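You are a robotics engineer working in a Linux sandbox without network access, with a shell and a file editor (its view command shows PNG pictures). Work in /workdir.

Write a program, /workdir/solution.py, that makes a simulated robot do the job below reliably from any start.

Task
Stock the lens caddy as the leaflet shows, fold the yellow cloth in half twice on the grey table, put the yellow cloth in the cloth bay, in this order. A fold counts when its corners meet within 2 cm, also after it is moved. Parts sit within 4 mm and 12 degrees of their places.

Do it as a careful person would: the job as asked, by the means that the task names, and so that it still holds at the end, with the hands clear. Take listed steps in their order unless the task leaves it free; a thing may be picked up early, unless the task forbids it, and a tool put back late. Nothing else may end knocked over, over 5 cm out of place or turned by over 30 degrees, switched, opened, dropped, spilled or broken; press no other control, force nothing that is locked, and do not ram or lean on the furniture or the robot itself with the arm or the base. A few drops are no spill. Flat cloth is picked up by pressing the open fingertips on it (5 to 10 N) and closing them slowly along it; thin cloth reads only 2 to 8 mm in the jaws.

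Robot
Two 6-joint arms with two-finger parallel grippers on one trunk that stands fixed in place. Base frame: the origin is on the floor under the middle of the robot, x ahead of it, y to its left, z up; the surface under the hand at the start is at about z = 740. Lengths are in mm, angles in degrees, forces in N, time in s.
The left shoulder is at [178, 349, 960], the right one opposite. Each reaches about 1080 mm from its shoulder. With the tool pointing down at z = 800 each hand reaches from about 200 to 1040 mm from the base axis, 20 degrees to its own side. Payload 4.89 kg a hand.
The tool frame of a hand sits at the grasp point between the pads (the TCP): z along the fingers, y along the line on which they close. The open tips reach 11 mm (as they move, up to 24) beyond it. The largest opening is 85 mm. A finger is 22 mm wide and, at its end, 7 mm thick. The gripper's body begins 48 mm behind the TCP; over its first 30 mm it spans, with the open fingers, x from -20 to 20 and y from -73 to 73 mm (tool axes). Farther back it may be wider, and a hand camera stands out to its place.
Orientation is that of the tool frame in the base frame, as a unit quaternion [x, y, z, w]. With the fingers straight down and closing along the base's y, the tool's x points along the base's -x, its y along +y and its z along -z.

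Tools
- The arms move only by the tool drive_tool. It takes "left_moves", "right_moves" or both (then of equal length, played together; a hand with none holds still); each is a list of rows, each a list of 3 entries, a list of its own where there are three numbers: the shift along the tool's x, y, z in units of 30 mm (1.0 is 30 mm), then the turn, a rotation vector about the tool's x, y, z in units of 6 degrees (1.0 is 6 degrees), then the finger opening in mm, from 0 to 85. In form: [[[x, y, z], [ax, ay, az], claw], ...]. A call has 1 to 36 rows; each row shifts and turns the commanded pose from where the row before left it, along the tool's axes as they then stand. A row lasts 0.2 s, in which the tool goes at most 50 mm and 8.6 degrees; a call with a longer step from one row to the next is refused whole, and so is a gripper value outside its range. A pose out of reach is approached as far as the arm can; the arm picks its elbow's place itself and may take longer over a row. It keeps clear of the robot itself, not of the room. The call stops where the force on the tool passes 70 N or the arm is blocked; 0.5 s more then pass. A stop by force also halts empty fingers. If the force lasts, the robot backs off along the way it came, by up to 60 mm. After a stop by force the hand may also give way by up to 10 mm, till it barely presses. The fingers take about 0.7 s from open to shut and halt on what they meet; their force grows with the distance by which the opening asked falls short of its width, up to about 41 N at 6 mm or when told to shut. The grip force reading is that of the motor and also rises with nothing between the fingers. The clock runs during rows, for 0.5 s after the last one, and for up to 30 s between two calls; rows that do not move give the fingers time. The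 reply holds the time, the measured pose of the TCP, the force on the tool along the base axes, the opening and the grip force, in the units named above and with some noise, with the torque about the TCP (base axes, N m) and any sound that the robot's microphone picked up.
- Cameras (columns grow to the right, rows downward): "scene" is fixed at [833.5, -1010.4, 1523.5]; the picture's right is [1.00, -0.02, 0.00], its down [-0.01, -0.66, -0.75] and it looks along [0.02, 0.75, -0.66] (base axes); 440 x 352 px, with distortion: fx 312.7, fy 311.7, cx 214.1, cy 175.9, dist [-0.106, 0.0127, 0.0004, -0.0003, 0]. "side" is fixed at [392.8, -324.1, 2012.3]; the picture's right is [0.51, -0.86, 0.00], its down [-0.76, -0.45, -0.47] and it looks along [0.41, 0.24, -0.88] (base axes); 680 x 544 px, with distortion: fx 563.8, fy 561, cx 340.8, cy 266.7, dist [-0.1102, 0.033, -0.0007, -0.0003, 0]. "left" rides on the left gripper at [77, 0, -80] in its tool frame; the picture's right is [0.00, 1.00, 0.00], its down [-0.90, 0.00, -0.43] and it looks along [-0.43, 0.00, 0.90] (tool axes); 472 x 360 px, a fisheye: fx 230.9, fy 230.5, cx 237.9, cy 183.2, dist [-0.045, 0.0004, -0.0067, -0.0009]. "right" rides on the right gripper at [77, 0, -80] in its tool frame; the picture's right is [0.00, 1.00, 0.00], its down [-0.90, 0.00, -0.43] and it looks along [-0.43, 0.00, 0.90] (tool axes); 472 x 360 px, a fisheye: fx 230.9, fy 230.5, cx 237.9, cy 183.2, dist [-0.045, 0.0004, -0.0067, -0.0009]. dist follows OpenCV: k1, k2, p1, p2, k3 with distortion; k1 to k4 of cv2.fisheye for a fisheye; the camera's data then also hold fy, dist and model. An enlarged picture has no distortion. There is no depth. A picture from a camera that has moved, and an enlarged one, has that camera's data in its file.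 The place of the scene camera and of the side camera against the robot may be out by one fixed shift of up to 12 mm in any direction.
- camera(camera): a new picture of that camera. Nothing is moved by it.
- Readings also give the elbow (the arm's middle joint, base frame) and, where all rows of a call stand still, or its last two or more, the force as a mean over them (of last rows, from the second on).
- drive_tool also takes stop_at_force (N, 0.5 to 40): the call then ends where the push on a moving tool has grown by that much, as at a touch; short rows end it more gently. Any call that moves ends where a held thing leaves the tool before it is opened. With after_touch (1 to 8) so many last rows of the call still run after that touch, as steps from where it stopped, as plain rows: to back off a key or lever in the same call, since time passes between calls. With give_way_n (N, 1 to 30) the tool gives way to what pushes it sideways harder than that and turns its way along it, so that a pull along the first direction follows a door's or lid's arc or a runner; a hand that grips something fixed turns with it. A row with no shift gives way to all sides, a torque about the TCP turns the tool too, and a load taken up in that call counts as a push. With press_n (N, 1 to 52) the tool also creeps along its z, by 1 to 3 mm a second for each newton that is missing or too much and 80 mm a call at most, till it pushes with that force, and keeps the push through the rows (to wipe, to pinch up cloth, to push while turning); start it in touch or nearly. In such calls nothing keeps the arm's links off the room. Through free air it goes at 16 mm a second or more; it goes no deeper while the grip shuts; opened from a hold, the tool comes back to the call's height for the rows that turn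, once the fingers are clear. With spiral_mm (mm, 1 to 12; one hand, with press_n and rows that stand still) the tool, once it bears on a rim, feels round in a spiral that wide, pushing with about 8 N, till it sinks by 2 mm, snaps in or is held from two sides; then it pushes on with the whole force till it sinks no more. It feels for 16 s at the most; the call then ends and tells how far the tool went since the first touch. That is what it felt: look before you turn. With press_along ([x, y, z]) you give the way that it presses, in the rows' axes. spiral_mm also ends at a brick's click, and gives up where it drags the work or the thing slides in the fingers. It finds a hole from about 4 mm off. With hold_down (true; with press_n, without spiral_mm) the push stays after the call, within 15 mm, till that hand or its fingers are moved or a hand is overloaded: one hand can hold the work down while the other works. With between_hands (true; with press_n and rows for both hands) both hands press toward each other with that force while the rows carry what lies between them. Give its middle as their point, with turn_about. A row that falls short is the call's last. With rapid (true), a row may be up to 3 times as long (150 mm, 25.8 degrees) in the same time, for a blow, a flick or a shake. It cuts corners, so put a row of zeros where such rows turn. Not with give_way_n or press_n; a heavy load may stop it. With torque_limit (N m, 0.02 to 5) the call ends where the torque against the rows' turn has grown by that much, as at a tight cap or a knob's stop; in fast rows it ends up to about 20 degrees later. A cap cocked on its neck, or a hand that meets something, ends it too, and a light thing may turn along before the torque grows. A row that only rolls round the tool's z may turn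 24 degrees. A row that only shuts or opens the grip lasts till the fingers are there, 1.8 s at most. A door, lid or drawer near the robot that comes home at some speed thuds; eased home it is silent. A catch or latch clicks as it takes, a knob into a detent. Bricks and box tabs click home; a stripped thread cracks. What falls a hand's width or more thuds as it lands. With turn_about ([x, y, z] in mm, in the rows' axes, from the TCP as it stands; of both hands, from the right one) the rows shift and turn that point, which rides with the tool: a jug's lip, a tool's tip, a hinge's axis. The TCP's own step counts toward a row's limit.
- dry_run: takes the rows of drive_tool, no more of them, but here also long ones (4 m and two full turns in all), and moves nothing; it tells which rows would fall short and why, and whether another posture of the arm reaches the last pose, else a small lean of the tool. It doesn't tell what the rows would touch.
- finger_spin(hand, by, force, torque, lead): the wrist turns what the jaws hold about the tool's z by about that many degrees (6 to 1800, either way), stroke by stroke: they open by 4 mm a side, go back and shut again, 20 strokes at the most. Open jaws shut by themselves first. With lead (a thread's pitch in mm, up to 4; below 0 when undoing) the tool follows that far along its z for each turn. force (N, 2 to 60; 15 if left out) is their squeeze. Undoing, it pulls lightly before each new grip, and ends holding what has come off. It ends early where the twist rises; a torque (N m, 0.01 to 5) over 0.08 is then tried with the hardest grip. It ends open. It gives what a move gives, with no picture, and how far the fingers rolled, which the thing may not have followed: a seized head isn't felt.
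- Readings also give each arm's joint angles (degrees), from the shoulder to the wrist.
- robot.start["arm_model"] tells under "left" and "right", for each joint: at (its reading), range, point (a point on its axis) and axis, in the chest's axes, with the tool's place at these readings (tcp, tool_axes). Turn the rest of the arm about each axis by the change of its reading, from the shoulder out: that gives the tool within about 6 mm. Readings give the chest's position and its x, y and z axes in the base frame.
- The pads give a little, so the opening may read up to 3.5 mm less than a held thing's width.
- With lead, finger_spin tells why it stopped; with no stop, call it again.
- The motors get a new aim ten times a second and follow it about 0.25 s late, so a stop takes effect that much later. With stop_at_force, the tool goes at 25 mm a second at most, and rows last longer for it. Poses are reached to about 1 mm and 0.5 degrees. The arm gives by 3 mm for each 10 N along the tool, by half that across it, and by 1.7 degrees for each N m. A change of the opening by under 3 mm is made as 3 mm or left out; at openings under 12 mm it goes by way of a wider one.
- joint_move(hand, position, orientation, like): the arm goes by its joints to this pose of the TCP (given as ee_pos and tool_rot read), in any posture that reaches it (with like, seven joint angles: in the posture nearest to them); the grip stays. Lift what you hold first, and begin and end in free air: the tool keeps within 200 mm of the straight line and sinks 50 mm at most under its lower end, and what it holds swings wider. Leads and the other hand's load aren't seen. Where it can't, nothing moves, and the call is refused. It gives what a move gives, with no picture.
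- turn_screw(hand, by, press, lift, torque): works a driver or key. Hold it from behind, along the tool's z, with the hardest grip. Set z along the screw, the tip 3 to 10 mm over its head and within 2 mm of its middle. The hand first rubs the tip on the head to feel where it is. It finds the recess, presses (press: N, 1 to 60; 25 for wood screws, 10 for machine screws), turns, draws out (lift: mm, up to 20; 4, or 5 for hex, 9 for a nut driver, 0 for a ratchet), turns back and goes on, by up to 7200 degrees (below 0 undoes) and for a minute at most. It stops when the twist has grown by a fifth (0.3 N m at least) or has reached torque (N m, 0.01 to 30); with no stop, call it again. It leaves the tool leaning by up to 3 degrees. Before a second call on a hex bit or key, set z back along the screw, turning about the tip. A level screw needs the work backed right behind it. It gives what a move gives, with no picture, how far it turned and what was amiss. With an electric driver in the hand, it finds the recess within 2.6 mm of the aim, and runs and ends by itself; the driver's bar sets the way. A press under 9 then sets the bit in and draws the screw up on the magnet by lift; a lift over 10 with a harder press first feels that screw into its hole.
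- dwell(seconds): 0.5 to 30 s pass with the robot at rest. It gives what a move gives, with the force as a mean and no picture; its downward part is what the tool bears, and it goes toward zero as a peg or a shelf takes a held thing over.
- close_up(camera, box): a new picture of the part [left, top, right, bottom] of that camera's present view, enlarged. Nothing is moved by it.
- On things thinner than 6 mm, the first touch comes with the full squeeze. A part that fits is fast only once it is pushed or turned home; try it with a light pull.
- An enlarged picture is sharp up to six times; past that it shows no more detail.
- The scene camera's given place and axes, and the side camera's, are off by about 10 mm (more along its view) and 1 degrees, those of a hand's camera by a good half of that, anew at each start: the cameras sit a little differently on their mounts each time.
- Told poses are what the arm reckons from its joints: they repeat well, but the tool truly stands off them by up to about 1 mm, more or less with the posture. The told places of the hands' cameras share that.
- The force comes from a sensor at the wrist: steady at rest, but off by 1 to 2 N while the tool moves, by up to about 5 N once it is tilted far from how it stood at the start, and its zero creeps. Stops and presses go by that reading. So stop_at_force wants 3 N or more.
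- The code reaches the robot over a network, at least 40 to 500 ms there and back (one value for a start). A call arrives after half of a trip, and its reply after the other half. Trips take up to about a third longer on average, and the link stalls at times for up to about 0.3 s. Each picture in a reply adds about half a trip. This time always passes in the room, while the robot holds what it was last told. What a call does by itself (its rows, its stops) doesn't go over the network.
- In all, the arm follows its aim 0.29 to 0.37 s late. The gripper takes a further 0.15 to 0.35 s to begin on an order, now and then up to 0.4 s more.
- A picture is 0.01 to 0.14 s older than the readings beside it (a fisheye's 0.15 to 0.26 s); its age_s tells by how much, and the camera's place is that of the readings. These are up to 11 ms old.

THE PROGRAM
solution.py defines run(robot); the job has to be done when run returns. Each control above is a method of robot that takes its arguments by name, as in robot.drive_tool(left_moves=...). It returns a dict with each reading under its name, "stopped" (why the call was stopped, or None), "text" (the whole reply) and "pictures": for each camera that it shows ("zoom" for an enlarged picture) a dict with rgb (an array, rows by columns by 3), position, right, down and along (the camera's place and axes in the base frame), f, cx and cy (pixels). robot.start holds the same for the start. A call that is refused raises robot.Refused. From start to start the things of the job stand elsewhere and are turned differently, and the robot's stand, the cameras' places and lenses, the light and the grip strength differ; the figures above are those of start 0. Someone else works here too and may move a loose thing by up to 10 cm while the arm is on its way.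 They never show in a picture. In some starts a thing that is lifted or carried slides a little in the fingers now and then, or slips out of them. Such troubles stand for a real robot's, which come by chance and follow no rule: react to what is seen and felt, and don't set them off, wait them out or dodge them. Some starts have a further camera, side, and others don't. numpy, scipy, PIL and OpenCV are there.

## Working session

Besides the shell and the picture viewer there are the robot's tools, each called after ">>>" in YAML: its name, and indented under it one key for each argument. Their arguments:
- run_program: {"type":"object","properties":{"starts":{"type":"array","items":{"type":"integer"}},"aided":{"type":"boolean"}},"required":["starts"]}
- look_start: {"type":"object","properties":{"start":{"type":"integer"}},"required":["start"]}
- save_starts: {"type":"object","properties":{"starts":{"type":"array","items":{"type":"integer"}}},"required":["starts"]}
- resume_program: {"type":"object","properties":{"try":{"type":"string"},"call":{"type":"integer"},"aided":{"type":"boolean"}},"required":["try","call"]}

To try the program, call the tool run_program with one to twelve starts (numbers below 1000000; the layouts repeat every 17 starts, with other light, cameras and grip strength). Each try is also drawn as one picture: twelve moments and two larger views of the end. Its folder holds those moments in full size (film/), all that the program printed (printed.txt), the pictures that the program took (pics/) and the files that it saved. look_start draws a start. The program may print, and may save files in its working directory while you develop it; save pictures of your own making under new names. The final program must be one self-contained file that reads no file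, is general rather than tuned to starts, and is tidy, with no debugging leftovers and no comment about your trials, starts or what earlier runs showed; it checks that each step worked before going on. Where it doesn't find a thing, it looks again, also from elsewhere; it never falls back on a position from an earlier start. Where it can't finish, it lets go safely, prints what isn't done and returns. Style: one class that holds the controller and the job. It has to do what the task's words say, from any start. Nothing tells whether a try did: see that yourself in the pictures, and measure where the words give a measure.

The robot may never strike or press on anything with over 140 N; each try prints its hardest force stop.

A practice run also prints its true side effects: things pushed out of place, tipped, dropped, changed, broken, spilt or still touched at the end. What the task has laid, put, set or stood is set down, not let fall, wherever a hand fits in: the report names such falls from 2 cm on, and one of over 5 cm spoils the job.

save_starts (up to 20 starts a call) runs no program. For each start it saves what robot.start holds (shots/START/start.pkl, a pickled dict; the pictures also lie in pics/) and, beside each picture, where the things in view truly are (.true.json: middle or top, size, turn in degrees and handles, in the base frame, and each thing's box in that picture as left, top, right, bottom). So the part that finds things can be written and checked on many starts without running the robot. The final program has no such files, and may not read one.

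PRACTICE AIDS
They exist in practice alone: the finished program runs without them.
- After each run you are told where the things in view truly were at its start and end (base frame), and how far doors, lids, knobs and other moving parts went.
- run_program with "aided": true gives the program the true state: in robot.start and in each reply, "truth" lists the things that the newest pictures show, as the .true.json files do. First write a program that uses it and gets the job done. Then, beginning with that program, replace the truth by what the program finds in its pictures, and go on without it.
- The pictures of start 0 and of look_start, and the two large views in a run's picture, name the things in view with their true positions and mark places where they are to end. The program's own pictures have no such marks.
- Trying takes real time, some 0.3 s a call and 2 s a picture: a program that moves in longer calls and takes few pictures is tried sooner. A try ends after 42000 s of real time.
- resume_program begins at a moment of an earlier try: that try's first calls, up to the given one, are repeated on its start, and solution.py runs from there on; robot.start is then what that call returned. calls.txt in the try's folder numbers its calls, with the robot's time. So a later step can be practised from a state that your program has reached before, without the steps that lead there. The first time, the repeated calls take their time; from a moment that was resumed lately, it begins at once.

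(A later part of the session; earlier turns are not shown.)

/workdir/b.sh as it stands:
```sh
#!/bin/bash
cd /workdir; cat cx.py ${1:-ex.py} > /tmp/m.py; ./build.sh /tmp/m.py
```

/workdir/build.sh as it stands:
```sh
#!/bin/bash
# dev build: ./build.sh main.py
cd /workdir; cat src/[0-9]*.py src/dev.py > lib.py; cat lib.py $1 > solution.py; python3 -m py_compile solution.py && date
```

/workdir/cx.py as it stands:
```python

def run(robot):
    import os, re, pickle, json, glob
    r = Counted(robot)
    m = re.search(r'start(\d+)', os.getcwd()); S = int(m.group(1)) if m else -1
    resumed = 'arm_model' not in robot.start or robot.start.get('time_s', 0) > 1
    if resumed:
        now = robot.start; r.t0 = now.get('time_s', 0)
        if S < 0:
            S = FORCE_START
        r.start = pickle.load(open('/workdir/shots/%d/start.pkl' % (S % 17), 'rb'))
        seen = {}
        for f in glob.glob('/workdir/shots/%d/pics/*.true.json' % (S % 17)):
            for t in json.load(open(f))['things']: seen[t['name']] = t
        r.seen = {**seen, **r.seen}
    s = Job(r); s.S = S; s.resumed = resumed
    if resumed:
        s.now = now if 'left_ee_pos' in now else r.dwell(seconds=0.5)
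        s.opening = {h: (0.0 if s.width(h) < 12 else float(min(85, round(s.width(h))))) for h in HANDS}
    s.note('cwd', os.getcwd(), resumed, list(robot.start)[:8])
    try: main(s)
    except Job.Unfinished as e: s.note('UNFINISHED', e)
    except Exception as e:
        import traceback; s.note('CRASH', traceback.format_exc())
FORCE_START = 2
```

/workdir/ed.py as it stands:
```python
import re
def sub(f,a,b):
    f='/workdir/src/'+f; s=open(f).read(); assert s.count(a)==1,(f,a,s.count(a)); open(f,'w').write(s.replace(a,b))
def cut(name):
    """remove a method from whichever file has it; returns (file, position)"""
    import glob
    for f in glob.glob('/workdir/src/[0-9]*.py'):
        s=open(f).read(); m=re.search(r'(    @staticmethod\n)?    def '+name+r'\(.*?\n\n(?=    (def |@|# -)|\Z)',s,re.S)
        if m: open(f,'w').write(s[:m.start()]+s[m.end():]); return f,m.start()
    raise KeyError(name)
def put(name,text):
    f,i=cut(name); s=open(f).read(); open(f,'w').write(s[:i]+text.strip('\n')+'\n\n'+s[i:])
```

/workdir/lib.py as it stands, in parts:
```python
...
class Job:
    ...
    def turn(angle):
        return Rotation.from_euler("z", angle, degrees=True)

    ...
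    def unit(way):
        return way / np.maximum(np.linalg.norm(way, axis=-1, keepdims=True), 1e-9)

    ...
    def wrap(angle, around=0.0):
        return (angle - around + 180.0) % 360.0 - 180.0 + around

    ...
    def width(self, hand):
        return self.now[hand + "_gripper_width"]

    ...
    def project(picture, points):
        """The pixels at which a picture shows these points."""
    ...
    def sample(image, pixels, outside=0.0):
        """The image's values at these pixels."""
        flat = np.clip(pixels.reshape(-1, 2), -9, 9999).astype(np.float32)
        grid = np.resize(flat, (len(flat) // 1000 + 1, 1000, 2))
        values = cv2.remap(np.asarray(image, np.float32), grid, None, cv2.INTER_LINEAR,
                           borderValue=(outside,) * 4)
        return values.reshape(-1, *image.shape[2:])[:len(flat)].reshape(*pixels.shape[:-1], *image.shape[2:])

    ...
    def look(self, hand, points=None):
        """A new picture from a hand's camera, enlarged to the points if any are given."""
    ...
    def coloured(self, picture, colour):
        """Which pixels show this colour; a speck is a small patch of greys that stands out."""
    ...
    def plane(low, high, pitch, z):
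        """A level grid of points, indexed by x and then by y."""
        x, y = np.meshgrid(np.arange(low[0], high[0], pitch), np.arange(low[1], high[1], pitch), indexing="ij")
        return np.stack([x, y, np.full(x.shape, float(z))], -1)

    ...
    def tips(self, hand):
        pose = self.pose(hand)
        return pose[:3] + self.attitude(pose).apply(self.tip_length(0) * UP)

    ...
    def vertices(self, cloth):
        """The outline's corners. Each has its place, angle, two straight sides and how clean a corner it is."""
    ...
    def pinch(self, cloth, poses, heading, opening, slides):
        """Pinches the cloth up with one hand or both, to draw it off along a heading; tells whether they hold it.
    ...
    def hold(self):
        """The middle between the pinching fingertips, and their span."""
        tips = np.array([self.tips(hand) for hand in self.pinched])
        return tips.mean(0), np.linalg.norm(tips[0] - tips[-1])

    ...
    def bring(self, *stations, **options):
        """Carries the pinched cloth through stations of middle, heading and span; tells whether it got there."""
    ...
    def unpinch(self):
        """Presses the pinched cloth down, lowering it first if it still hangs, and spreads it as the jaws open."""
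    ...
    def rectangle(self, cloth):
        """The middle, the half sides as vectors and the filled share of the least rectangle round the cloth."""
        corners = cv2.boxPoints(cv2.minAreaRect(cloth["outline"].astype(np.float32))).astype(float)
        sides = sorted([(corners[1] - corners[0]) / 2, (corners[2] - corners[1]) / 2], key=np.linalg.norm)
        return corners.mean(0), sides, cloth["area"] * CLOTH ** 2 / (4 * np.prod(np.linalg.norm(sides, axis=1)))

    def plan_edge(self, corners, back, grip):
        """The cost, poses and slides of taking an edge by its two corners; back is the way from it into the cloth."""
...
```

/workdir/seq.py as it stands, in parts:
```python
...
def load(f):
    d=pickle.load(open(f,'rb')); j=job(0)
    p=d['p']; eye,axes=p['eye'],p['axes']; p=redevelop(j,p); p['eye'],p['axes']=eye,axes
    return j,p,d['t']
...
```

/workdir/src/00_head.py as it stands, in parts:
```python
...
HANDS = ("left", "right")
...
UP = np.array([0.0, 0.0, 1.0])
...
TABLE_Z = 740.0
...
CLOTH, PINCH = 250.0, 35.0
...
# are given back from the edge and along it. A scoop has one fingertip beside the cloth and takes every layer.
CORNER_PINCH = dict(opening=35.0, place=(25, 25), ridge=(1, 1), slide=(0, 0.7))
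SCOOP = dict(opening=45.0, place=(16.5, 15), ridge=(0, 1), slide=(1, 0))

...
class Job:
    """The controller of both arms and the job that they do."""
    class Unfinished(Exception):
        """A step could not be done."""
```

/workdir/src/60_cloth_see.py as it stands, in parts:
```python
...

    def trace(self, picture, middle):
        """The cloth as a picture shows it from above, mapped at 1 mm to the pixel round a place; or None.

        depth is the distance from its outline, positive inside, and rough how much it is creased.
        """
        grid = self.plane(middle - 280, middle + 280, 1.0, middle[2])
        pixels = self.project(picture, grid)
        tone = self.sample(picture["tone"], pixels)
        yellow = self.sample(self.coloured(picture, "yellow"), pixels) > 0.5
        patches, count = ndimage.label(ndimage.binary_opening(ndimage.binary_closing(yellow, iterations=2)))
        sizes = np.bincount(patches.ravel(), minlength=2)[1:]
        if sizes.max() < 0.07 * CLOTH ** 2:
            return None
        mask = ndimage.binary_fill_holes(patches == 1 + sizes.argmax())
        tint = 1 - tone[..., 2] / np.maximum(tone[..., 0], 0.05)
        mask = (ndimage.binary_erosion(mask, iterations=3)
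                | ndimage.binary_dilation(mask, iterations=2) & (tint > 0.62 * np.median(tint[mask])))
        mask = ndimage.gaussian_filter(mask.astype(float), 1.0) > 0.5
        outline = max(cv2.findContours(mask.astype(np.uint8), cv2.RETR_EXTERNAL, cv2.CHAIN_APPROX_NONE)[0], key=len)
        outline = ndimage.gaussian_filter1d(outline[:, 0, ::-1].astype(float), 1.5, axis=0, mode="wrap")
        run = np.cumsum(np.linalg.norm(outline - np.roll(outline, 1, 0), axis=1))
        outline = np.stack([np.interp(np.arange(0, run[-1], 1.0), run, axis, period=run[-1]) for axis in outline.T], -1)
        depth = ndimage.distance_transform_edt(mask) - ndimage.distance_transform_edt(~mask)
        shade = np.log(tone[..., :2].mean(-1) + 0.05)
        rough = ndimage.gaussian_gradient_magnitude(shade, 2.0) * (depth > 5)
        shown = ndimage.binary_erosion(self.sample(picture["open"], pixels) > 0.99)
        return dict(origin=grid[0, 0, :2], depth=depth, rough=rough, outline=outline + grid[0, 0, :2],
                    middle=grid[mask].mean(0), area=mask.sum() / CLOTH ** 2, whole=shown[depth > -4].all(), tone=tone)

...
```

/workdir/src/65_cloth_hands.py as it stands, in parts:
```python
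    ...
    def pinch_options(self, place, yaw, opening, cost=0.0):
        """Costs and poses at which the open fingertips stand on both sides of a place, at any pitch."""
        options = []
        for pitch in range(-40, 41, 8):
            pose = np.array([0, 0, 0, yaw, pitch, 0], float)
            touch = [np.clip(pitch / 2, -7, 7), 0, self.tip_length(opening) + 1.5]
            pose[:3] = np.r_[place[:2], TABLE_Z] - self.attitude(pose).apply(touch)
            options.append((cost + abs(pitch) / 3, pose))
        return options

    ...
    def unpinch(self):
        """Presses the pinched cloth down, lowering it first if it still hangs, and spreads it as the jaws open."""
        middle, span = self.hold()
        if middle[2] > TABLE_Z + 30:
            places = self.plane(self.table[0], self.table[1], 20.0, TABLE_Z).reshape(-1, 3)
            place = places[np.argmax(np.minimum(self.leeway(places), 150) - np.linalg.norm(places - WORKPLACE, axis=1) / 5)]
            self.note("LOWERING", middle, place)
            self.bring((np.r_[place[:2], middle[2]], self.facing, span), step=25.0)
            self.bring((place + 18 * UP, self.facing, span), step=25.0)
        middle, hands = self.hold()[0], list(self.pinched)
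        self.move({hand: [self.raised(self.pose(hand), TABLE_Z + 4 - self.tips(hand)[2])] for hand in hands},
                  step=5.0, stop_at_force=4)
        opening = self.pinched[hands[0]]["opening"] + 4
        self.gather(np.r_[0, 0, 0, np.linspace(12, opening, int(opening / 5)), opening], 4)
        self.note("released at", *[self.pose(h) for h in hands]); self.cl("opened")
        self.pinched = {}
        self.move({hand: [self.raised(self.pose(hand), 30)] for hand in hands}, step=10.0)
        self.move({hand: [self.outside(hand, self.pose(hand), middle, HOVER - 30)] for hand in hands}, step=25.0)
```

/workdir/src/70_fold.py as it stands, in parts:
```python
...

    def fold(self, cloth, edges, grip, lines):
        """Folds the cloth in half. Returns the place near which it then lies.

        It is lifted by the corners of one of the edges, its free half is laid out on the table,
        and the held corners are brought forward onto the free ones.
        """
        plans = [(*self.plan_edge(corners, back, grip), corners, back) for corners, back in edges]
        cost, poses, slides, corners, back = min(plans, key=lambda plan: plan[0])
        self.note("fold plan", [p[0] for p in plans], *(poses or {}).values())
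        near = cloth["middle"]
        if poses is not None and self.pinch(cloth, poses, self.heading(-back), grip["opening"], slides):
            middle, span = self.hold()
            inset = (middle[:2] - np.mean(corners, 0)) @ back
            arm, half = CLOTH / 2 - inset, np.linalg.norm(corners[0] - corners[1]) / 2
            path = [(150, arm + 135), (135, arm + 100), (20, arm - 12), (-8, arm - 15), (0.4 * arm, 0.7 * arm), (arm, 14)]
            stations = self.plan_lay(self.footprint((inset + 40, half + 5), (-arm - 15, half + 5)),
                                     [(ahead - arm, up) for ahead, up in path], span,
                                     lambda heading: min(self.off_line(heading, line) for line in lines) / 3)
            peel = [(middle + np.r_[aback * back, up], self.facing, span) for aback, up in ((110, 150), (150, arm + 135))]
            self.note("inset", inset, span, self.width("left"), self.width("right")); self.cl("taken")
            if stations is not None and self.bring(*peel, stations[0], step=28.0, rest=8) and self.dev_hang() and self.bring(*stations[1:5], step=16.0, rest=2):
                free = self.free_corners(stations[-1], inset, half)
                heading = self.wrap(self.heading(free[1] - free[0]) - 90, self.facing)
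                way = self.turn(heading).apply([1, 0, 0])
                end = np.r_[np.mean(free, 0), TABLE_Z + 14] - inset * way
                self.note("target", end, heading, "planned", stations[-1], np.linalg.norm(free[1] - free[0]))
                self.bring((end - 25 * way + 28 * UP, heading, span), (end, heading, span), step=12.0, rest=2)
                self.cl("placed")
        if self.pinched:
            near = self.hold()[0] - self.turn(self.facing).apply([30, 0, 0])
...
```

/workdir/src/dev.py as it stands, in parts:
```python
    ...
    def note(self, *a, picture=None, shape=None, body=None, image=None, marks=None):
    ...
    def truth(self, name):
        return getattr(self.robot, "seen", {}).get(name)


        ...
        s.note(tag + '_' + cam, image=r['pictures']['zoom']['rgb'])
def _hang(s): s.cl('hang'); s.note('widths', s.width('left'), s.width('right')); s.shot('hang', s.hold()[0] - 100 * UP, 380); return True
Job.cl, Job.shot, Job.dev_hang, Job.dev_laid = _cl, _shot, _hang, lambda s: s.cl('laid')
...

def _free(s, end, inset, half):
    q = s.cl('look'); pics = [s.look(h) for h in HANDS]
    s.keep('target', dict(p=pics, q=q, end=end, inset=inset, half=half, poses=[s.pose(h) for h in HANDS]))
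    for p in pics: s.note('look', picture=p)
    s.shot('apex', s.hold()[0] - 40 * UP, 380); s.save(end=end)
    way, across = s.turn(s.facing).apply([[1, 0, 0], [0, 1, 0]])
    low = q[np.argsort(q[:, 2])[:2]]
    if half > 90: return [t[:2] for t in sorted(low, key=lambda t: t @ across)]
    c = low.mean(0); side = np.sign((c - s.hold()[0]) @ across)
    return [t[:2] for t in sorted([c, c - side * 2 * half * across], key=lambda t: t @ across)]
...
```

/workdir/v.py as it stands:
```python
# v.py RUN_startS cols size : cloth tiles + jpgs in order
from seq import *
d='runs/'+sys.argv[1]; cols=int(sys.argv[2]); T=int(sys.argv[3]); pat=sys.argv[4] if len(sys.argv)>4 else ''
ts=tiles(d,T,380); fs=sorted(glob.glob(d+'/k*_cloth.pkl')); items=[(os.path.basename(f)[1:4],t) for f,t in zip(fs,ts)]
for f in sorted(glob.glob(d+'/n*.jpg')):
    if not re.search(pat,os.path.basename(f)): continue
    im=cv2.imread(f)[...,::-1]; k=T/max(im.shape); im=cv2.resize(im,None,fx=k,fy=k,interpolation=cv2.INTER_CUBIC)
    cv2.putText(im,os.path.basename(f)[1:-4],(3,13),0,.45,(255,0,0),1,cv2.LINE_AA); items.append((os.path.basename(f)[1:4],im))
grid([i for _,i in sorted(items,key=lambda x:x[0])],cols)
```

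View /tmp/a.png

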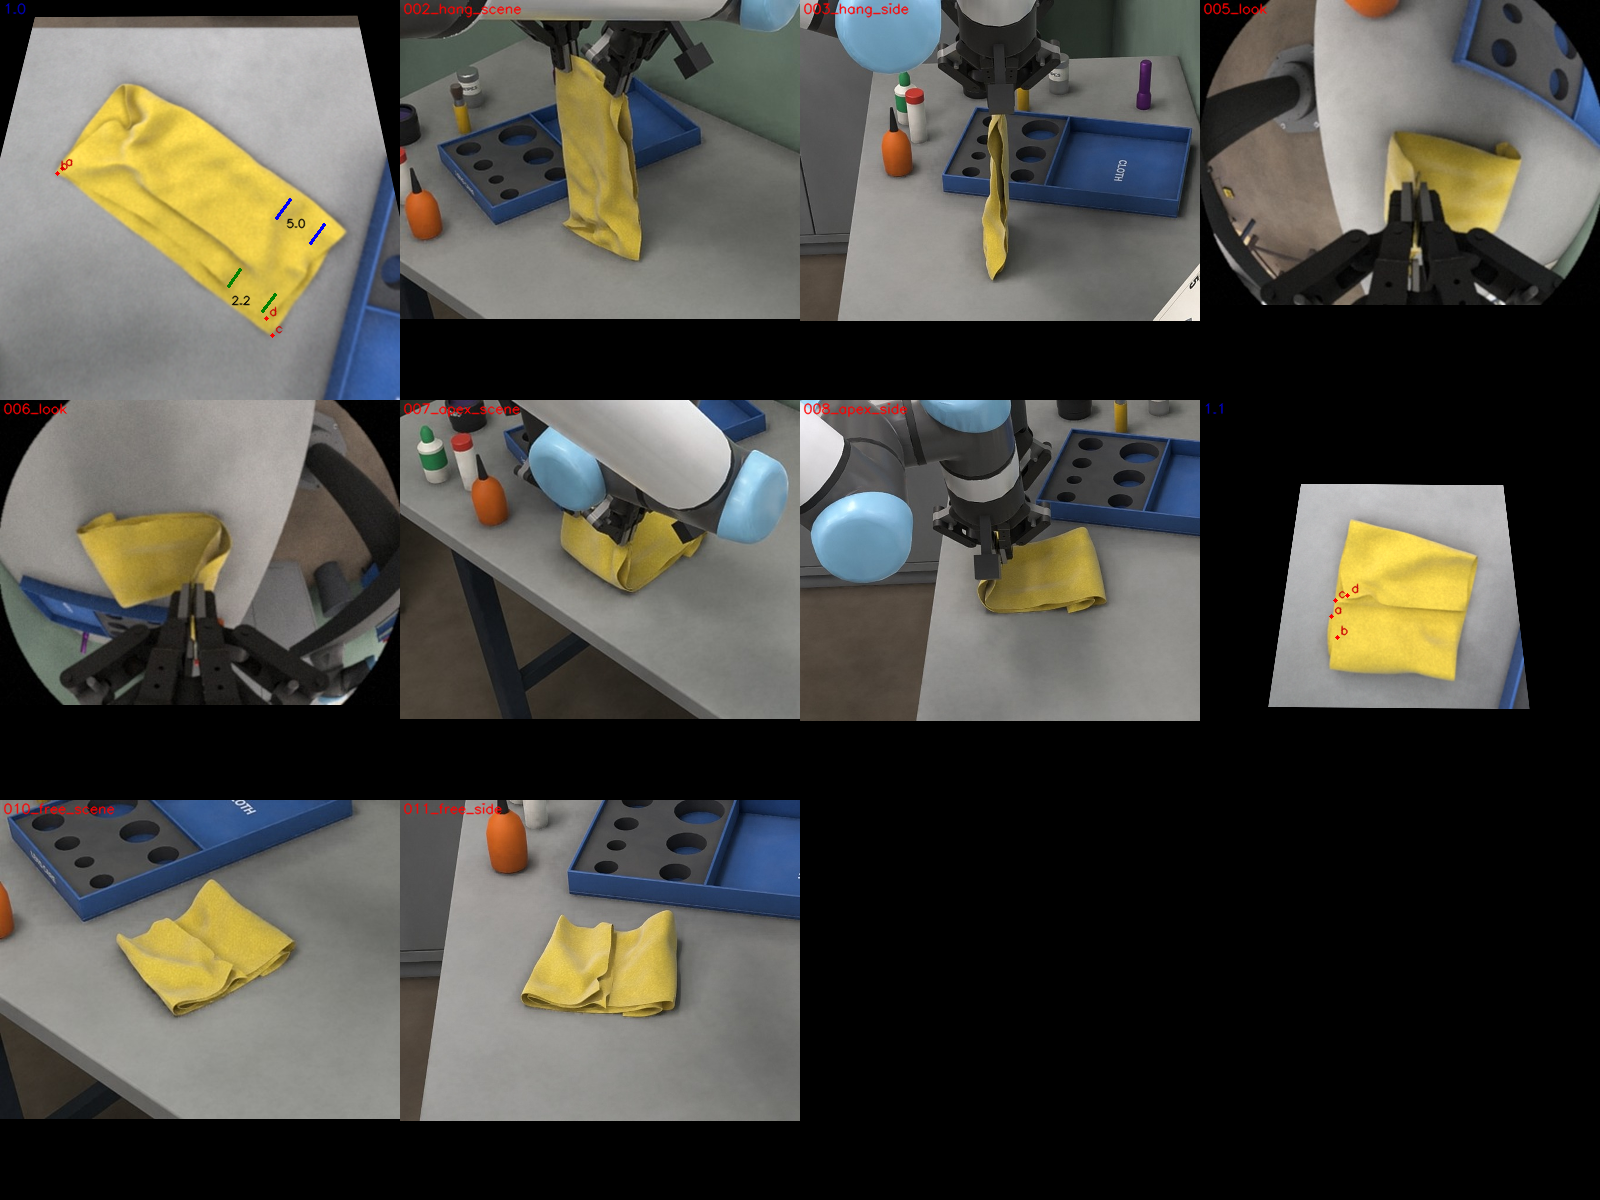

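```bash
cd /workdir; cat >> src/dev.py <<'E'
def _edges(s, cloth, both=False):
    mid, (short, long_), fill = s.rectangle(cloth); s.note('rect', mid, short, long_, fill)
    V = [c['place'] for c in s.vertices(cloth)]
    near = lambda p: min(V, key=lambda v: np.linalg.norm(v - p))
    out = []
    for sh, lo in ((short, long_), (long_, short))[:1 + both]:
        for k in (1, -1):
            cs = np.array([near(mid + k * lo + sh), near(mid + k * lo - sh)]); far = np.array([near(mid - k * lo + sh), near(mid - k * lo - sh)])
            u = s.unit(cs[0] - cs[1]); b = np.array([-u[1], u[0]]); b *= np.sign(b @ (-k * lo))
            out.append((cs, b, far))
    return out
def _over(s, cloth, edges, grip, short=0, top=0, pick=None):
    plans = [(*s.plan_edge(c, b, grip), c, b, f) for c, b, f in edges]
    cost, poses, slides, corners, back, far = min(plans, key=lambda p: p[0]) if pick is None else plans[pick]
    s.note('plans', [p[0] for p in plans], corners, far)
    if not s.pinch(cloth, poses, s.heading(-back), grip['opening'], slides): raise s.Unfinished('pinch')
    middle, span = s.hold(); inset = (middle[:2] - corners.mean(0)) @ back; s.cl('taken'); s.note('inset', inset, span, s.width('left'), s.width('right'))
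    for h in HANDS: s.note('taken', picture=s.look(h))
    s.save()
    across = s.turn(s.facing).apply([0, 1, 0])[:2]; far = sorted(far, key=lambda t: t @ across)
    heading = s.wrap(s.heading(far[1] - far[0]) - 90, s.facing); way = s.turn(heading).apply([1, 0, 0])
    end = np.r_[np.mean(far, 0), TABLE_Z + 14 + top] + (inset - short) * way
    arm = CLOTH / 2 - inset
    st = [(middle + (end - middle) * k + np.array([0, 0, z * arm - 14]), s.facing + k * (heading - s.facing), span) for k, z in ((.2, .6), (.5, .8), (.8, .6))]
    s.bring(*st[:2], step=14.0, rest=1); s.cl('apex'); s.shot('apex', s.hold()[0] - 40 * UP, 300, ('scene',))
    s.bring(st[2], (end, heading, span), step=14.0, rest=2); s.cl('placed'); s.note('end', end, s.width('left'), s.width('right')); s.shot('placed', s.hold()[0], 300, ('scene',))
    for h in HANDS: s.note('placed', picture=s.look(h))
    s.save()
    for g in s.pinched.values(): g['slide'] = -g['slide']
    s.unpinch()
Job.dev_edges, Job.over = _edges, _over
E
cat > e8.py <<'E'
def main(s):
    s.load(); s.unshifted = lambda *a: True
    cloth, q = s.view('0')
    s.over(cloth, s.dev_edges(cloth), SCOOP, short=8)
    s.view('2'); s.shot('free', s.truth('yellow cloth')['centre'], 300); s.save()
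E
./b.sh e8.py
```

```text
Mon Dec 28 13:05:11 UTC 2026
```

>>> resume_program:
  try: "024_start1"
  call: 163
  aided: true

```text
start 1: the program ran to its end; ended at 445 s after 31 calls; force stops 0; side effects: none; picture: runs/027_start1/film.png
truly, at the start (base frame, mm): lens caddy middle [747.0, 116.0, 754.0], turned -105.0 degrees; spare lens middle [621.0, 337.0, 761.0], turned -152.0 degrees; air blower middle [508.0, 126.0, 789.0], turned -51.0 degrees; wipes tin middle [744.0, 332.0, 768.0], turned -39.0 degrees; lens fluid bottle middle [516.0, 258.0, 780.0], turned 106.0 degrees; swab tube middle [533.0, 204.0, 778.0], turned -127.0 degrees; lens brush middle [687.0, 280.0, 778.0], turned 57.0 degrees; inspection torch middle [868.0, 274.0, 777.0], turned -145.0 degrees; yellow cloth middle [609.0, -263.0, 754.0], its own corners [[617.0, -139.0, 742.0], [644.0, -228.0, 741.0], [660.0, -372.0, 741.0], [596.0, -252.0, 778.0]], 21% lying open; grey table top [699.0, -155.0, 740.0], turned -90.0 degrees; cloth bay top [813.0, 98.0, 744.0], turned -105.0 degrees
truly, at the end (base frame, mm): lens caddy middle [747.0, 116.0, 754.0], turned -105.0 degrees; spare lens middle [621.0, 337.0, 761.0], turned -152.0 degrees; air blower middle [508.0, 126.0, 789.0], turned -51.0 degrees; wipes tin middle [744.0, 332.0, 768.0], turned -39.0 degrees; lens fluid bottle middle [516.0, 258.0, 780.0], turned 106.0 degrees; swab tube middle [533.0, 204.0, 778.0], turned -127.0 degrees; lens brush middle [687.0, 280.0, 778.0], turned 57.0 degrees; inspection torch middle [868.0, 274.0, 777.0], turned -145.0 degrees; yellow cloth middle [569.0, -191.0, 746.0], its own corners [[570.0, -278.0, 743.0], [574.0, -279.0, 741.0], [592.0, -258.0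, 764.0], [576.0, -265.0, 747.0]], 26% lying open; grey table top [699.0, -155.0, 740.0], turned -90.0 degrees; cloth bay top [813.0, 98.0, 744.0], turned -105.0 degrees
```

```bash
cd /workdir; cut -c1-220 runs/027_start1/log.txt; python3 v.py 027_start1 4 400
```

```text
    0  391.3 c0  cwd /workdir/runs/027_start1 True ['stopped', 'text', 'time_s', 'left_ee_pos', 'left_tool_rot', 'left_force', 'left_mean force', 'left_moment']
    0  391.3 c0  LOADED /workdir/runs/024_start1/state_391.3.pkl
    6  393.1 c3  CL STATE 0 [[587, -242, 745], [591, -247, 743], [745, -43, 741], [729, -48, 743]] 763.00 0.49 sides [240.0,7.0,256.0,17.0] diag [254.0,242.0]
    6  393.1 c3  rect [617.5,-110.2] [50.4,-37.6] [77.2,103.6] 0.96
    6  393.1 c3  plans [np.float64(17.02765542249913), np.float64(19.404302016725218)] [[742.4,-43.8],[646.9,25.2]] [[589.5,-246.4],[507.7,-183.4]]
   55  412.2 c9  pinched left [637.0,-15.1,765.4,-35.6,0.3,-0.0] [-12.4,-18.1,2.5] 6.50 right [709.9,-67.5,767.6,143.9,23.5,0.0] [-13.0,-17.4,3.9] 2.20
   74  414.1 c10  CL taken [[590, -245, 744], [594, -249, 742], [715, -72, 752], [709, -68, 777]] 777.00 0.43 sides [216.0,6.0,215.0,26.0] diag [214.0,217.0]
   74  414.1 c10  inset 39.20 80.49 2.20 2.20
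   76  414.1 c11 n002 taken
   80  414.1 c12 n003 taken
   93  415.8 c13  SAVED
  124  418.6 c14  CL apex [[590, -245, 743], [594, -249, 741], [663, -148, 803], [661, -146, 828]] 832.00 0.30 sides [149.0,6.0,137.0,25.0] diag [135.0,151.0]
  126  418.6 c15 n004 apex_scene
  160  421.9 c16  CL placed [[571, -266, 745], [578, -269, 742], [612, -225, 747], [610, -223, 773]] 777.00 0.25 sides [64.0,8.0,56.0,26.0] diag [58.0,64.0]
  160  421.9 c16  end [567.6,-190.2,754.0] 2.20 2.20
  164  421.9 c17 n005 placed_scene
  168  421.9 c18 n006 placed
  174  421.9 c19 n007 placed
  192  423.9 c20  SAVED
  207  425.0 c21  stop stopped in row 2 (left hand): the force on the tool changed by as much as was asked; the commanded pose now li
  244  428.4 c22  released at [520.6,-184.7,768.7,-37.6,0.2,0.1] [591.2,-239.1,765.8,142.7,31.9,-0.1]
  244  428.4 c22  CL opened [[568, -278, 741], [574, -279, 741], [609, -227, 744], [581, -259, 765]] 770.00 0.25 sides [33.0,6.0,63.0,47.0] diag [66.0,32.0]
  285  442.0 c28  CL STATE 2 [[570, -278, 743], [574, -279, 741], [592, -258, 764], [576, -265, 747]] 767.00 0.26 sides [15.0,5.0,36.0,24.0] diag [36.0,15.0]
  286  442.0 c29 n009 free_scene
  288  442.0 c30 n010 free_side
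  289  444.4 c31  SAVED
```

View /tmp/a.png

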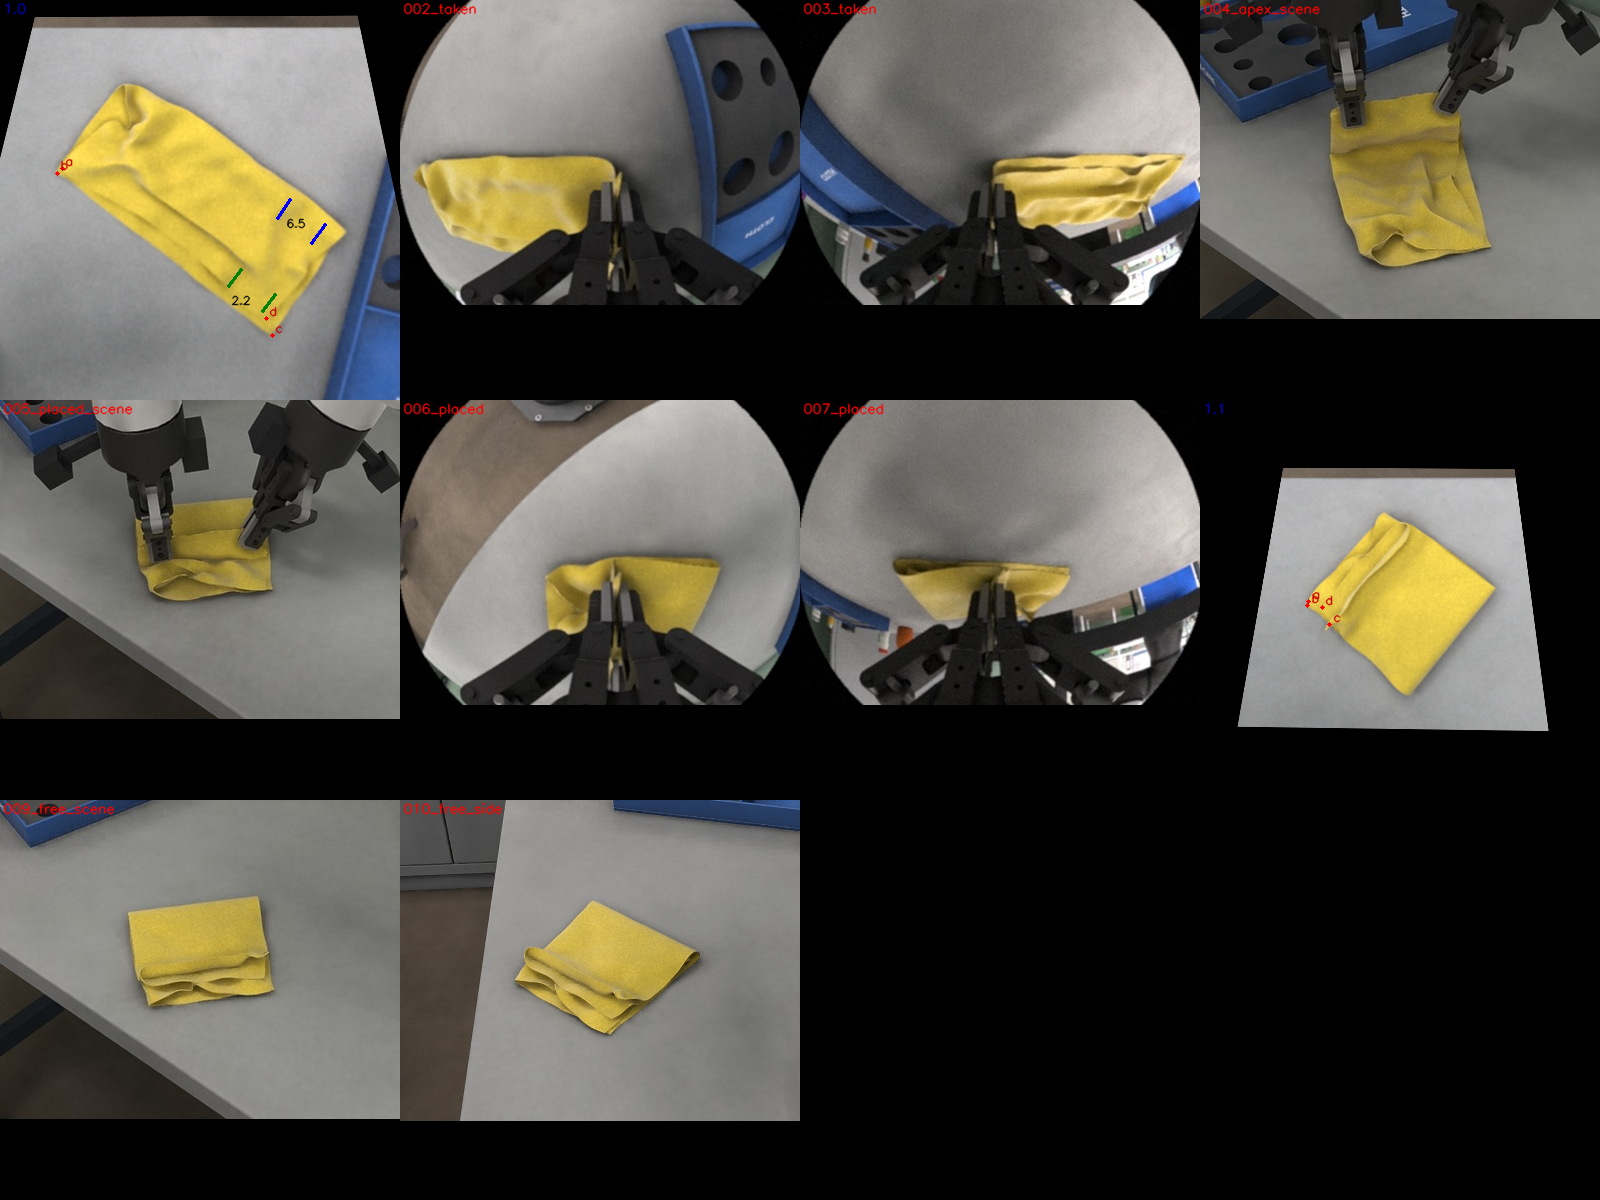

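```bash
cd /workdir; cut -c1-200 runs/025_start1/log.txt | grep -v _scene | grep -v " n0"; cat e5.py | head -30
```

```text
    0  391.3 c0  cwd /workdir/runs/025_start1 True ['stopped', 'text', 'time_s', 'left_ee_pos', 'left_tool_rot', 'left_force', 'left_mean force', 'left_moment']
    0  391.3 c0  LOADED /workdir/runs/024_start1/state_391.3.pkl
   41  401.6 c4  scoopfix 5.00 2.50 741.00
   41  401.6 c4  CL scoopfix [[561, -224, 779], [561, -223, 772], [740, -59, 741], [724, -63, 743]] 796.00 0.43 sides [232.0,7.0,245.0,17.0] diag [246.0,230.0]
   84  408.9 c10  CL dropped [[575, -239, 753], [570, -241, 746], [740, -59, 741], [724, -63, 744]] 763.00 0.47 sides [231.0,9.0,249.0,17.0] diag [244.0,235.0]
  181  422.5 c14  top14 7.60 2.90 740.80
  181  422.5 c14  CL top14 [[595, -245, 762], [594, -241, 741], [739, -84, 741], [723, -89, 744]] 786.00 0.39 sides [203.0,21.0,214.0,17.0] diag [217.0,199.0]
  251  435.2 c20  CL dropped [[589, -248, 751], [581, -250, 742], [742, -77, 741], [726, -83, 745]] 764.00 0.45 sides [215.0,12.0,236.0,18.0] diag [230.0,221.0]
  335  450.9 c24  scoopsym 6.80 6.50 741.00
  335  450.9 c24  CL scoopsym [[599, -253, 743], [594, -256, 741], [738, -115, 752], [710, -95, 747]] 795.00 0.39 sides [193.0,6.0,202.0,35.0] diag [196.0,199.0]
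  373  458.6 c30  CL dropped [[597, -252, 749], [588, -254, 742], [737, -77, 741], [717, -74, 742]] 763.00 0.44 sides [215.0,12.0,231.0,20.0] diag [224.0,221.0]
  429  470.4 c34  top60 7.20 6.80 741.10
  429  470.4 c34  CL top60 [[597, -249, 747], [590, -250, 742], [721, -61, 741], [700, -60, 764]] 804.00 0.36 sides [216.0,9.0,230.0,31.0] diag [225.0,221.0]
  478  480.2 c40  CL dropped [[596, -250, 748], [588, -251, 742], [747, -71, 742], [723, -73, 743]] 764.00 0.45 sides [218.0,10.0,240.0,24.0] diag [234.0,223.0]
  519  489.4 c44  scoopfix12 1.40 1.40 740.90
  519  489.4 c44  CL scoopfix12 [[601, -247, 749], [593, -249, 742], [694, -29, 757], [711, -55, 769]] 789.00 0.41 sides [222.0,11.0,243.0,33.0] diag [237.0,229.0]
  557  497.7 c50  CL dropped [[599, -248, 748], [591, -249, 742], [747, -64, 741], [728, -59, 743]] 763.00 0.46 sides [229.0,10.0,242.0,20.0] diag [236.0,234.0]
  565  501.1 c53  CL STATE 1 [[599, -248, 748], [591, -249, 742], [747, -64, 741], [728, -59, 743]] 763.00 0.46 sides [229.0,10.0,242.0,20.0] diag [236.0,234.0]
def main(s):
    s.load(); s.unshifted = lambda *a: True
    s.park('right')
    s.pin('left', [630, -130], -60)
    c = s.truth('yellow cloth')['centre']
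    s.cl('pinned'); s.shot('pinned', c, 380, ('scene',))
    for a, b in (([640, -250], [650, -345]), ([690, -245], [720, -340]), ([715, -240], [775, -300])):
        s.wipe('right', a, b, 90)
        s.cl('wiped'); s.shot('wiped', c, 380, ('scene',))
    s.go('left', s.raised(s.pose('left'), 50), step=15.)
    s.view('1'); s.save()
```

```bash
cd /workdir; python3 - <<'E'
from ed import *
sub('70_fold.py','path = [(150, arm + 135), (135, arm + 100), (20,','path = [(200, arm + 140), (160, arm + 115), (20,')
sub('65_cloth_hands.py','cost + abs(pitch) / 3, pose','cost + abs(pitch) / 6 + pitch ** 2 / 150, pose')
sub('65_cloth_hands.py','["opening"] + 4','["opening"] + 10')
sub('00_head.py','SCOOP = dict(opening=45.0, place=(16.5, 15), ridge=(0, 1), slide=(1, 0))','SCOOP = dict(opening=55.0, place=(38, 17), ridge=(0, 1), slide=(1, 0))')
E
cat > e8.py <<'E'
def main(s):
    s.load(); s.unshifted = lambda *a: True
    cloth, q = s.view('0')
    s.fold(cloth, [e[:2] for e in s.dev_edges(cloth)], SCOOP, (90,))
    s.view('2'); s.shot('free', s.truth('yellow cloth')['centre'], 300); s.save()
E
./b.sh e8.py
```

```text
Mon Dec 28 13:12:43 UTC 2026
```

>>> resume_program:
  try: "024_start1"
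  call: 163
  aided: true

```text
start 1: the program ran to its end; ended at 451 s after 31 calls; force stops 0; side effects: none; picture: runs/028_start1/film.png
truly, at the start (base frame, mm): lens caddy middle [747.0, 116.0, 754.0], turned -105.0 degrees; spare lens middle [621.0, 337.0, 761.0], turned -152.0 degrees; air blower middle [508.0, 126.0, 789.0], turned -51.0 degrees; wipes tin middle [744.0, 332.0, 768.0], turned -39.0 degrees; lens fluid bottle middle [516.0, 258.0, 780.0], turned 106.0 degrees; swab tube middle [533.0, 204.0, 778.0], turned -127.0 degrees; lens brush middle [687.0, 280.0, 778.0], turned 57.0 degrees; inspection torch middle [868.0, 274.0, 777.0], turned -145.0 degrees; yellow cloth middle [609.0, -263.0, 754.0], its own corners [[617.0, -139.0, 742.0], [644.0, -228.0, 741.0], [660.0, -372.0, 741.0], [596.0, -252.0, 778.0]], 21% lying open; grey table top [699.0, -155.0, 740.0], turned -90.0 degrees; cloth bay top [813.0, 98.0, 744.0], turned -105.0 degrees
truly, at the end (base frame, mm): lens caddy middle [747.0, 116.0, 754.0], turned -105.0 degrees; spare lens middle [621.0, 337.0, 761.0], turned -152.0 degrees; air blower middle [508.0, 126.0, 789.0], turned -51.0 degrees; wipes tin middle [744.0, 332.0, 768.0], turned -39.0 degrees; lens fluid bottle middle [516.0, 258.0, 780.0], turned 106.0 degrees; swab tube middle [533.0, 204.0, 778.0], turned -127.0 degrees; lens brush middle [687.0, 280.0, 778.0], turned 57.0 degrees; inspection torch middle [868.0, 274.0, 777.0], turned -145.0 degrees; yellow cloth middle [627.0, -33.0, 745.0], its own corners [[662.0, -119.0, 741.0], [677.0, -91.0, 740.0], [660.0, -95.0, 745.0], [653.0, -89.0, 746.0]], 30% lying open; grey table top [699.0, -155.0, 740.0], turned -90.0 degrees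; cloth bay top [813.0, 98.0, 744.0], turned -105.0 degrees
```

```bash
cd /workdir; cut -c1-220 runs/028_start1/log.txt | grep -v " n0"; python3 v.py 028_start1 4 400
```

```text
    0  391.3 c0  cwd /workdir/runs/028_start1 True ['stopped', 'text', 'time_s', 'left_ee_pos', 'left_tool_rot', 'left_force', 'left_mean force', 'left_moment']
    0  391.3 c0  LOADED /workdir/runs/024_start1/state_391.3.pkl
    5  393.1 c3  CL STATE 0 [[587, -242, 745], [591, -247, 743], [745, -43, 741], [729, -48, 743]] 763.00 0.49 sides [240.0,7.0,256.0,17.0] diag [254.0,242.0]
    5  393.1 c3  rect [617.4,-110.3] [50.4,-37.6] [77.3,103.7] 0.96
    5  393.1 c3  fold plan [np.float64(15.164480459065281), np.float64(17.48778890354069)] [639.2,-16.2,761.5,-35.8,8.0,0.0] [705.6,-64.1,762.2,144.2,16.0,0.0]
   53  412.4 c9  pinched left [624.1,-39.2,766.7,-35.6,8.5,0.5] [-15.1,-23.0,5.2] 4.70 right [689.8,-85.7,766.9,144.2,15.9,0.2] [-15.8,-21.6,4.7] 3.20
   67  414.2 c10  lay plan 14.18 (array([565., -56., 754.]), np.float64(7.105427357601002e-15), np.float64(70.72651658753095))
   67  414.2 c10  inset 65.28 70.73 2.90 2.90
   67  414.2 c10  CL taken [[589, -242, 744], [593, -246, 742], [709, -89, 756], [694, -89, 757]] 777.00 0.39 sides [186.0,6.0,196.0,15.0] diag [195.0,187.0]
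  115  421.0 c11  CL hang [[682, -104, 750], [688, -77, 741], [713, -119, 940], [706, -105, 941]] 961.00 0.08 sides [193.0,29.0,205.0,16.0] diag [193.0,203.0]
  115  421.0 c11  widths 2.50 2.90
  166  426.7 c14  CL look [[661, -108, 741], [671, -76, 740], [537, -119, 783], [530, -105, 784]] 804.00 0.33 sides [138.0,34.0,147.0,16.0] diag [131.0,151.0]
  189  429.0 c19  SAVED
  189  429.0 c19  target [600.7,-33.1,754.0] 0.00 planned (array([565., -56., 754.]), np.float64(7.105427357601002e-15), np.float64(70.72651658753095)) 117.85
  214  432.0 c20  CL placed [[657, -113, 741], [670, -82, 740], [609, -95, 755], [602, -82, 756]] 776.00 0.28 sides [65.0,34.0,64.0,15.0] diag [53.0,70.0]
  259  437.6 c22  released at [633.2,5.2,761.3,-89.9,7.8,-0.2] [633.2,-73.3,761.5,90.0,15.9,0.3]
  259  437.6 c22  CL opened [[662, -119, 741], [677, -91, 740], [661, -95, 744], [653, -89, 746]] 757.00 0.29 sides [32.0,32.0,17.0,10.0] diag [24.0,25.0]
  280  448.9 c28  CL STATE 2 [[662, -119, 741], [677, -91, 740], [660, -95, 745], [653, -89, 746]] 762.00 0.30 sides [32.0,32.0,18.0,9.0] diag [24.0,25.0]
  283  451.3 c31  SAVED
```

View /tmp/a.png

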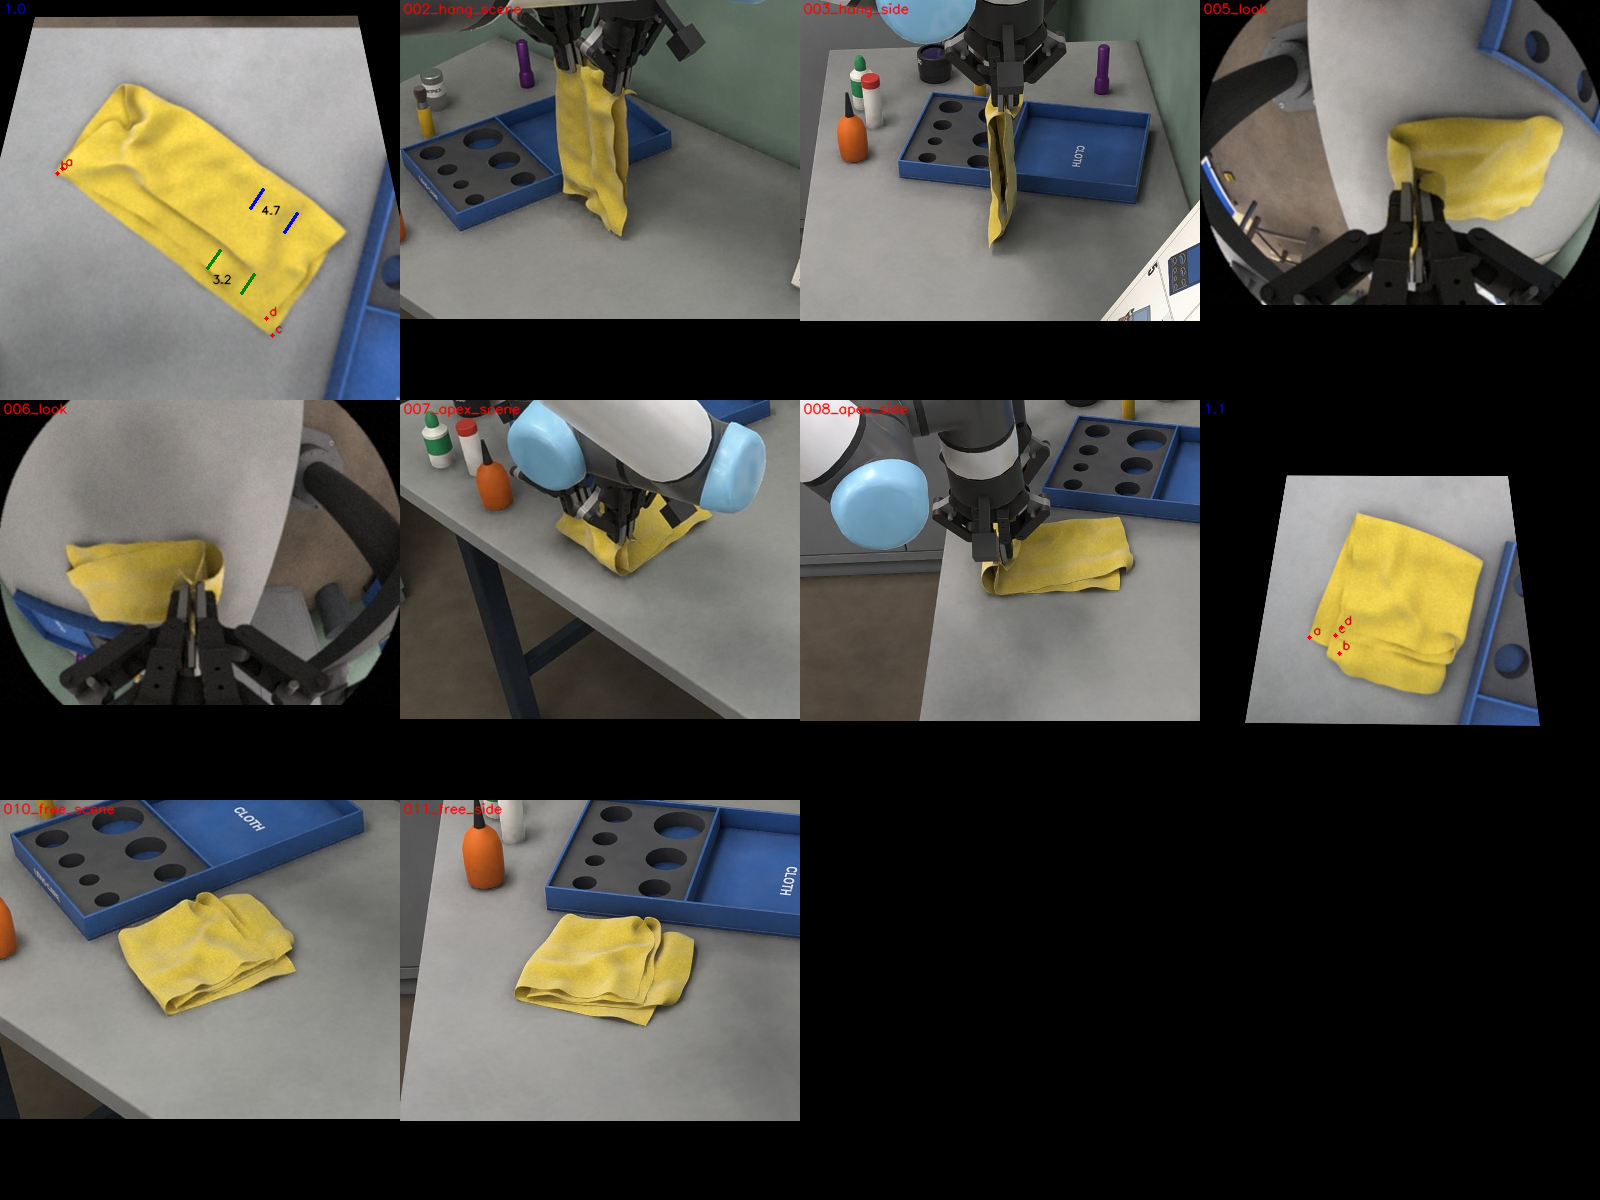

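```bash
cd /workdir; python3 - <<'E'
from ed import *
s=open('src/70_fold.py').read()
s=s.replace('''    def fold(self, cloth''','''    def free_corners(self):
        """The corners of the cloth that lies ahead of the hands, from right to left as they face; or None."""
        turn, corners = self.turn(self.facing), []
        for hand in sorted(self.pinched, key=lambda hand: self.pinched[hand]["side"]):
            local = self.plane((30, -70), (220, 90), 1.0, 0) * [1, self.pinched[hand]["side"], 1]
            grid = np.r_[self.tips(hand)[:2], TABLE_Z + 2] + turn.apply(local.reshape(-1, 3)).reshape(local.shape)
            picture = self.look(hand)
            mask = self.cloth_mask(picture, self.project(picture, grid), 500)
            if mask is None:
                return None
            ahead, aside = np.nonzero(mask)
            far = ahead + aside >= (ahead + aside).max() - 2
            corners.append(grid[ahead[far], aside[far], :2].mean(0))
            self.note("free", picture=picture, marks=np.r_[corners[-1], TABLE_Z + 2])
        self.dev_free(corners)
        return np.array(corners)

    def fold(self, cloth''').replace('self.free_corners(stations[-1], inset, half)','self.free_corners()')
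open('src/70_fold.py','w').write(s)
sub('60_cloth_see.py','''    def trace(self''','''    def cloth_mask(self, picture, pixels, least):
        """Which of a grid of pixels show the largest yellow patch; None if it has fewer than so many."""
        yellow = self.sample(self.coloured(picture, "yellow"), pixels) > 0.5
        patches = ndimage.label(ndimage.binary_opening(ndimage.binary_closing(yellow, iterations=2)))[0]
        sizes = np.bincount(patches.ravel(), minlength=2)[1:]
        if sizes.max() < least:
            return None
        mask = ndimage.binary_fill_holes(patches == 1 + sizes.argmax())
        tone = self.sample(picture["tone"], pixels)
        tint = 1 - tone[..., 2] / np.maximum(tone[..., 0], 0.05)
        mask = (ndimage.binary_erosion(mask, iterations=3)
                | ndimage.binary_dilation(mask, iterations=2) & (tint > 0.62 * np.median(tint[mask])))
        return ndimage.gaussian_filter(mask.astype(float), 1.0) > 0.5

    def trace(self''')
s=open('src/60_cloth_see.py').read()
i=s.index('        yellow = self.sample(self.coloured(picture, "yellow"), pixels) > 0.5\n        patches, count'); j=s.index('        outline = max(cv2.find')
s=s[:i]+'''        mask = self.cloth_mask(picture, pixels, 0.07 * CLOTH ** 2)
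        if mask is None:
            return None
'''+s[j:]
open('src/60_cloth_see.py','w').write(s)
s=open('src/dev.py').read()
i=s.index('def _free('); j=s.index('def _edges(')
s=s[:i]+'''def _free(s, corners):
    q = s.cl('look'); s.note('free corners', *corners, 'err', *[(q[np.linalg.norm(q[:, :2] - c, axis=1).argmin()] - np.r_[c, 740]) for c in corners])
    s.shot('apex', s.hold()[0] - 40 * UP, 380, ('scene',))
Job.dev_free = _free
'''+s[j:]
s=s.replace("s.shot('hang', s.hold()[0] - 100 * UP, 380); return","s.shot('hang', s.hold()[0] - 100 * UP, 380, ('scene',)); return")
open('src/dev.py','w').write(s)
sub('00_head.py','CORNER_PINCH = dict(opening=35.0, place=(25, 25), ridge=(1, 1), slide=(0, 0.7))','CORNER_PINCH = dict(opening=35.0, place=(28, 17), ridge=(0, 1), slide=(1, 0))')
E
cat > e8.py <<'E'
def main(s):
    s.load(); s.unshifted = lambda *a: True
    cloth, q = s.view('0')
    s.fold(cloth, [e[:2] for e in s.dev_edges(cloth, True)], CORNER_PINCH, (45, 135))
    cloth, q = s.view('1'); s.shot('free', s.truth('yellow cloth')['centre'], 300); s.save()
    s.fold(cloth, [e[:2] for e in s.dev_edges(cloth)], SCOOP, (90,))
    s.view('2'); s.shot('free', s.truth('yellow cloth')['centre'], 300); s.save()
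E
./b.sh e8.py
```

```text
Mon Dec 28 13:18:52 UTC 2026
```

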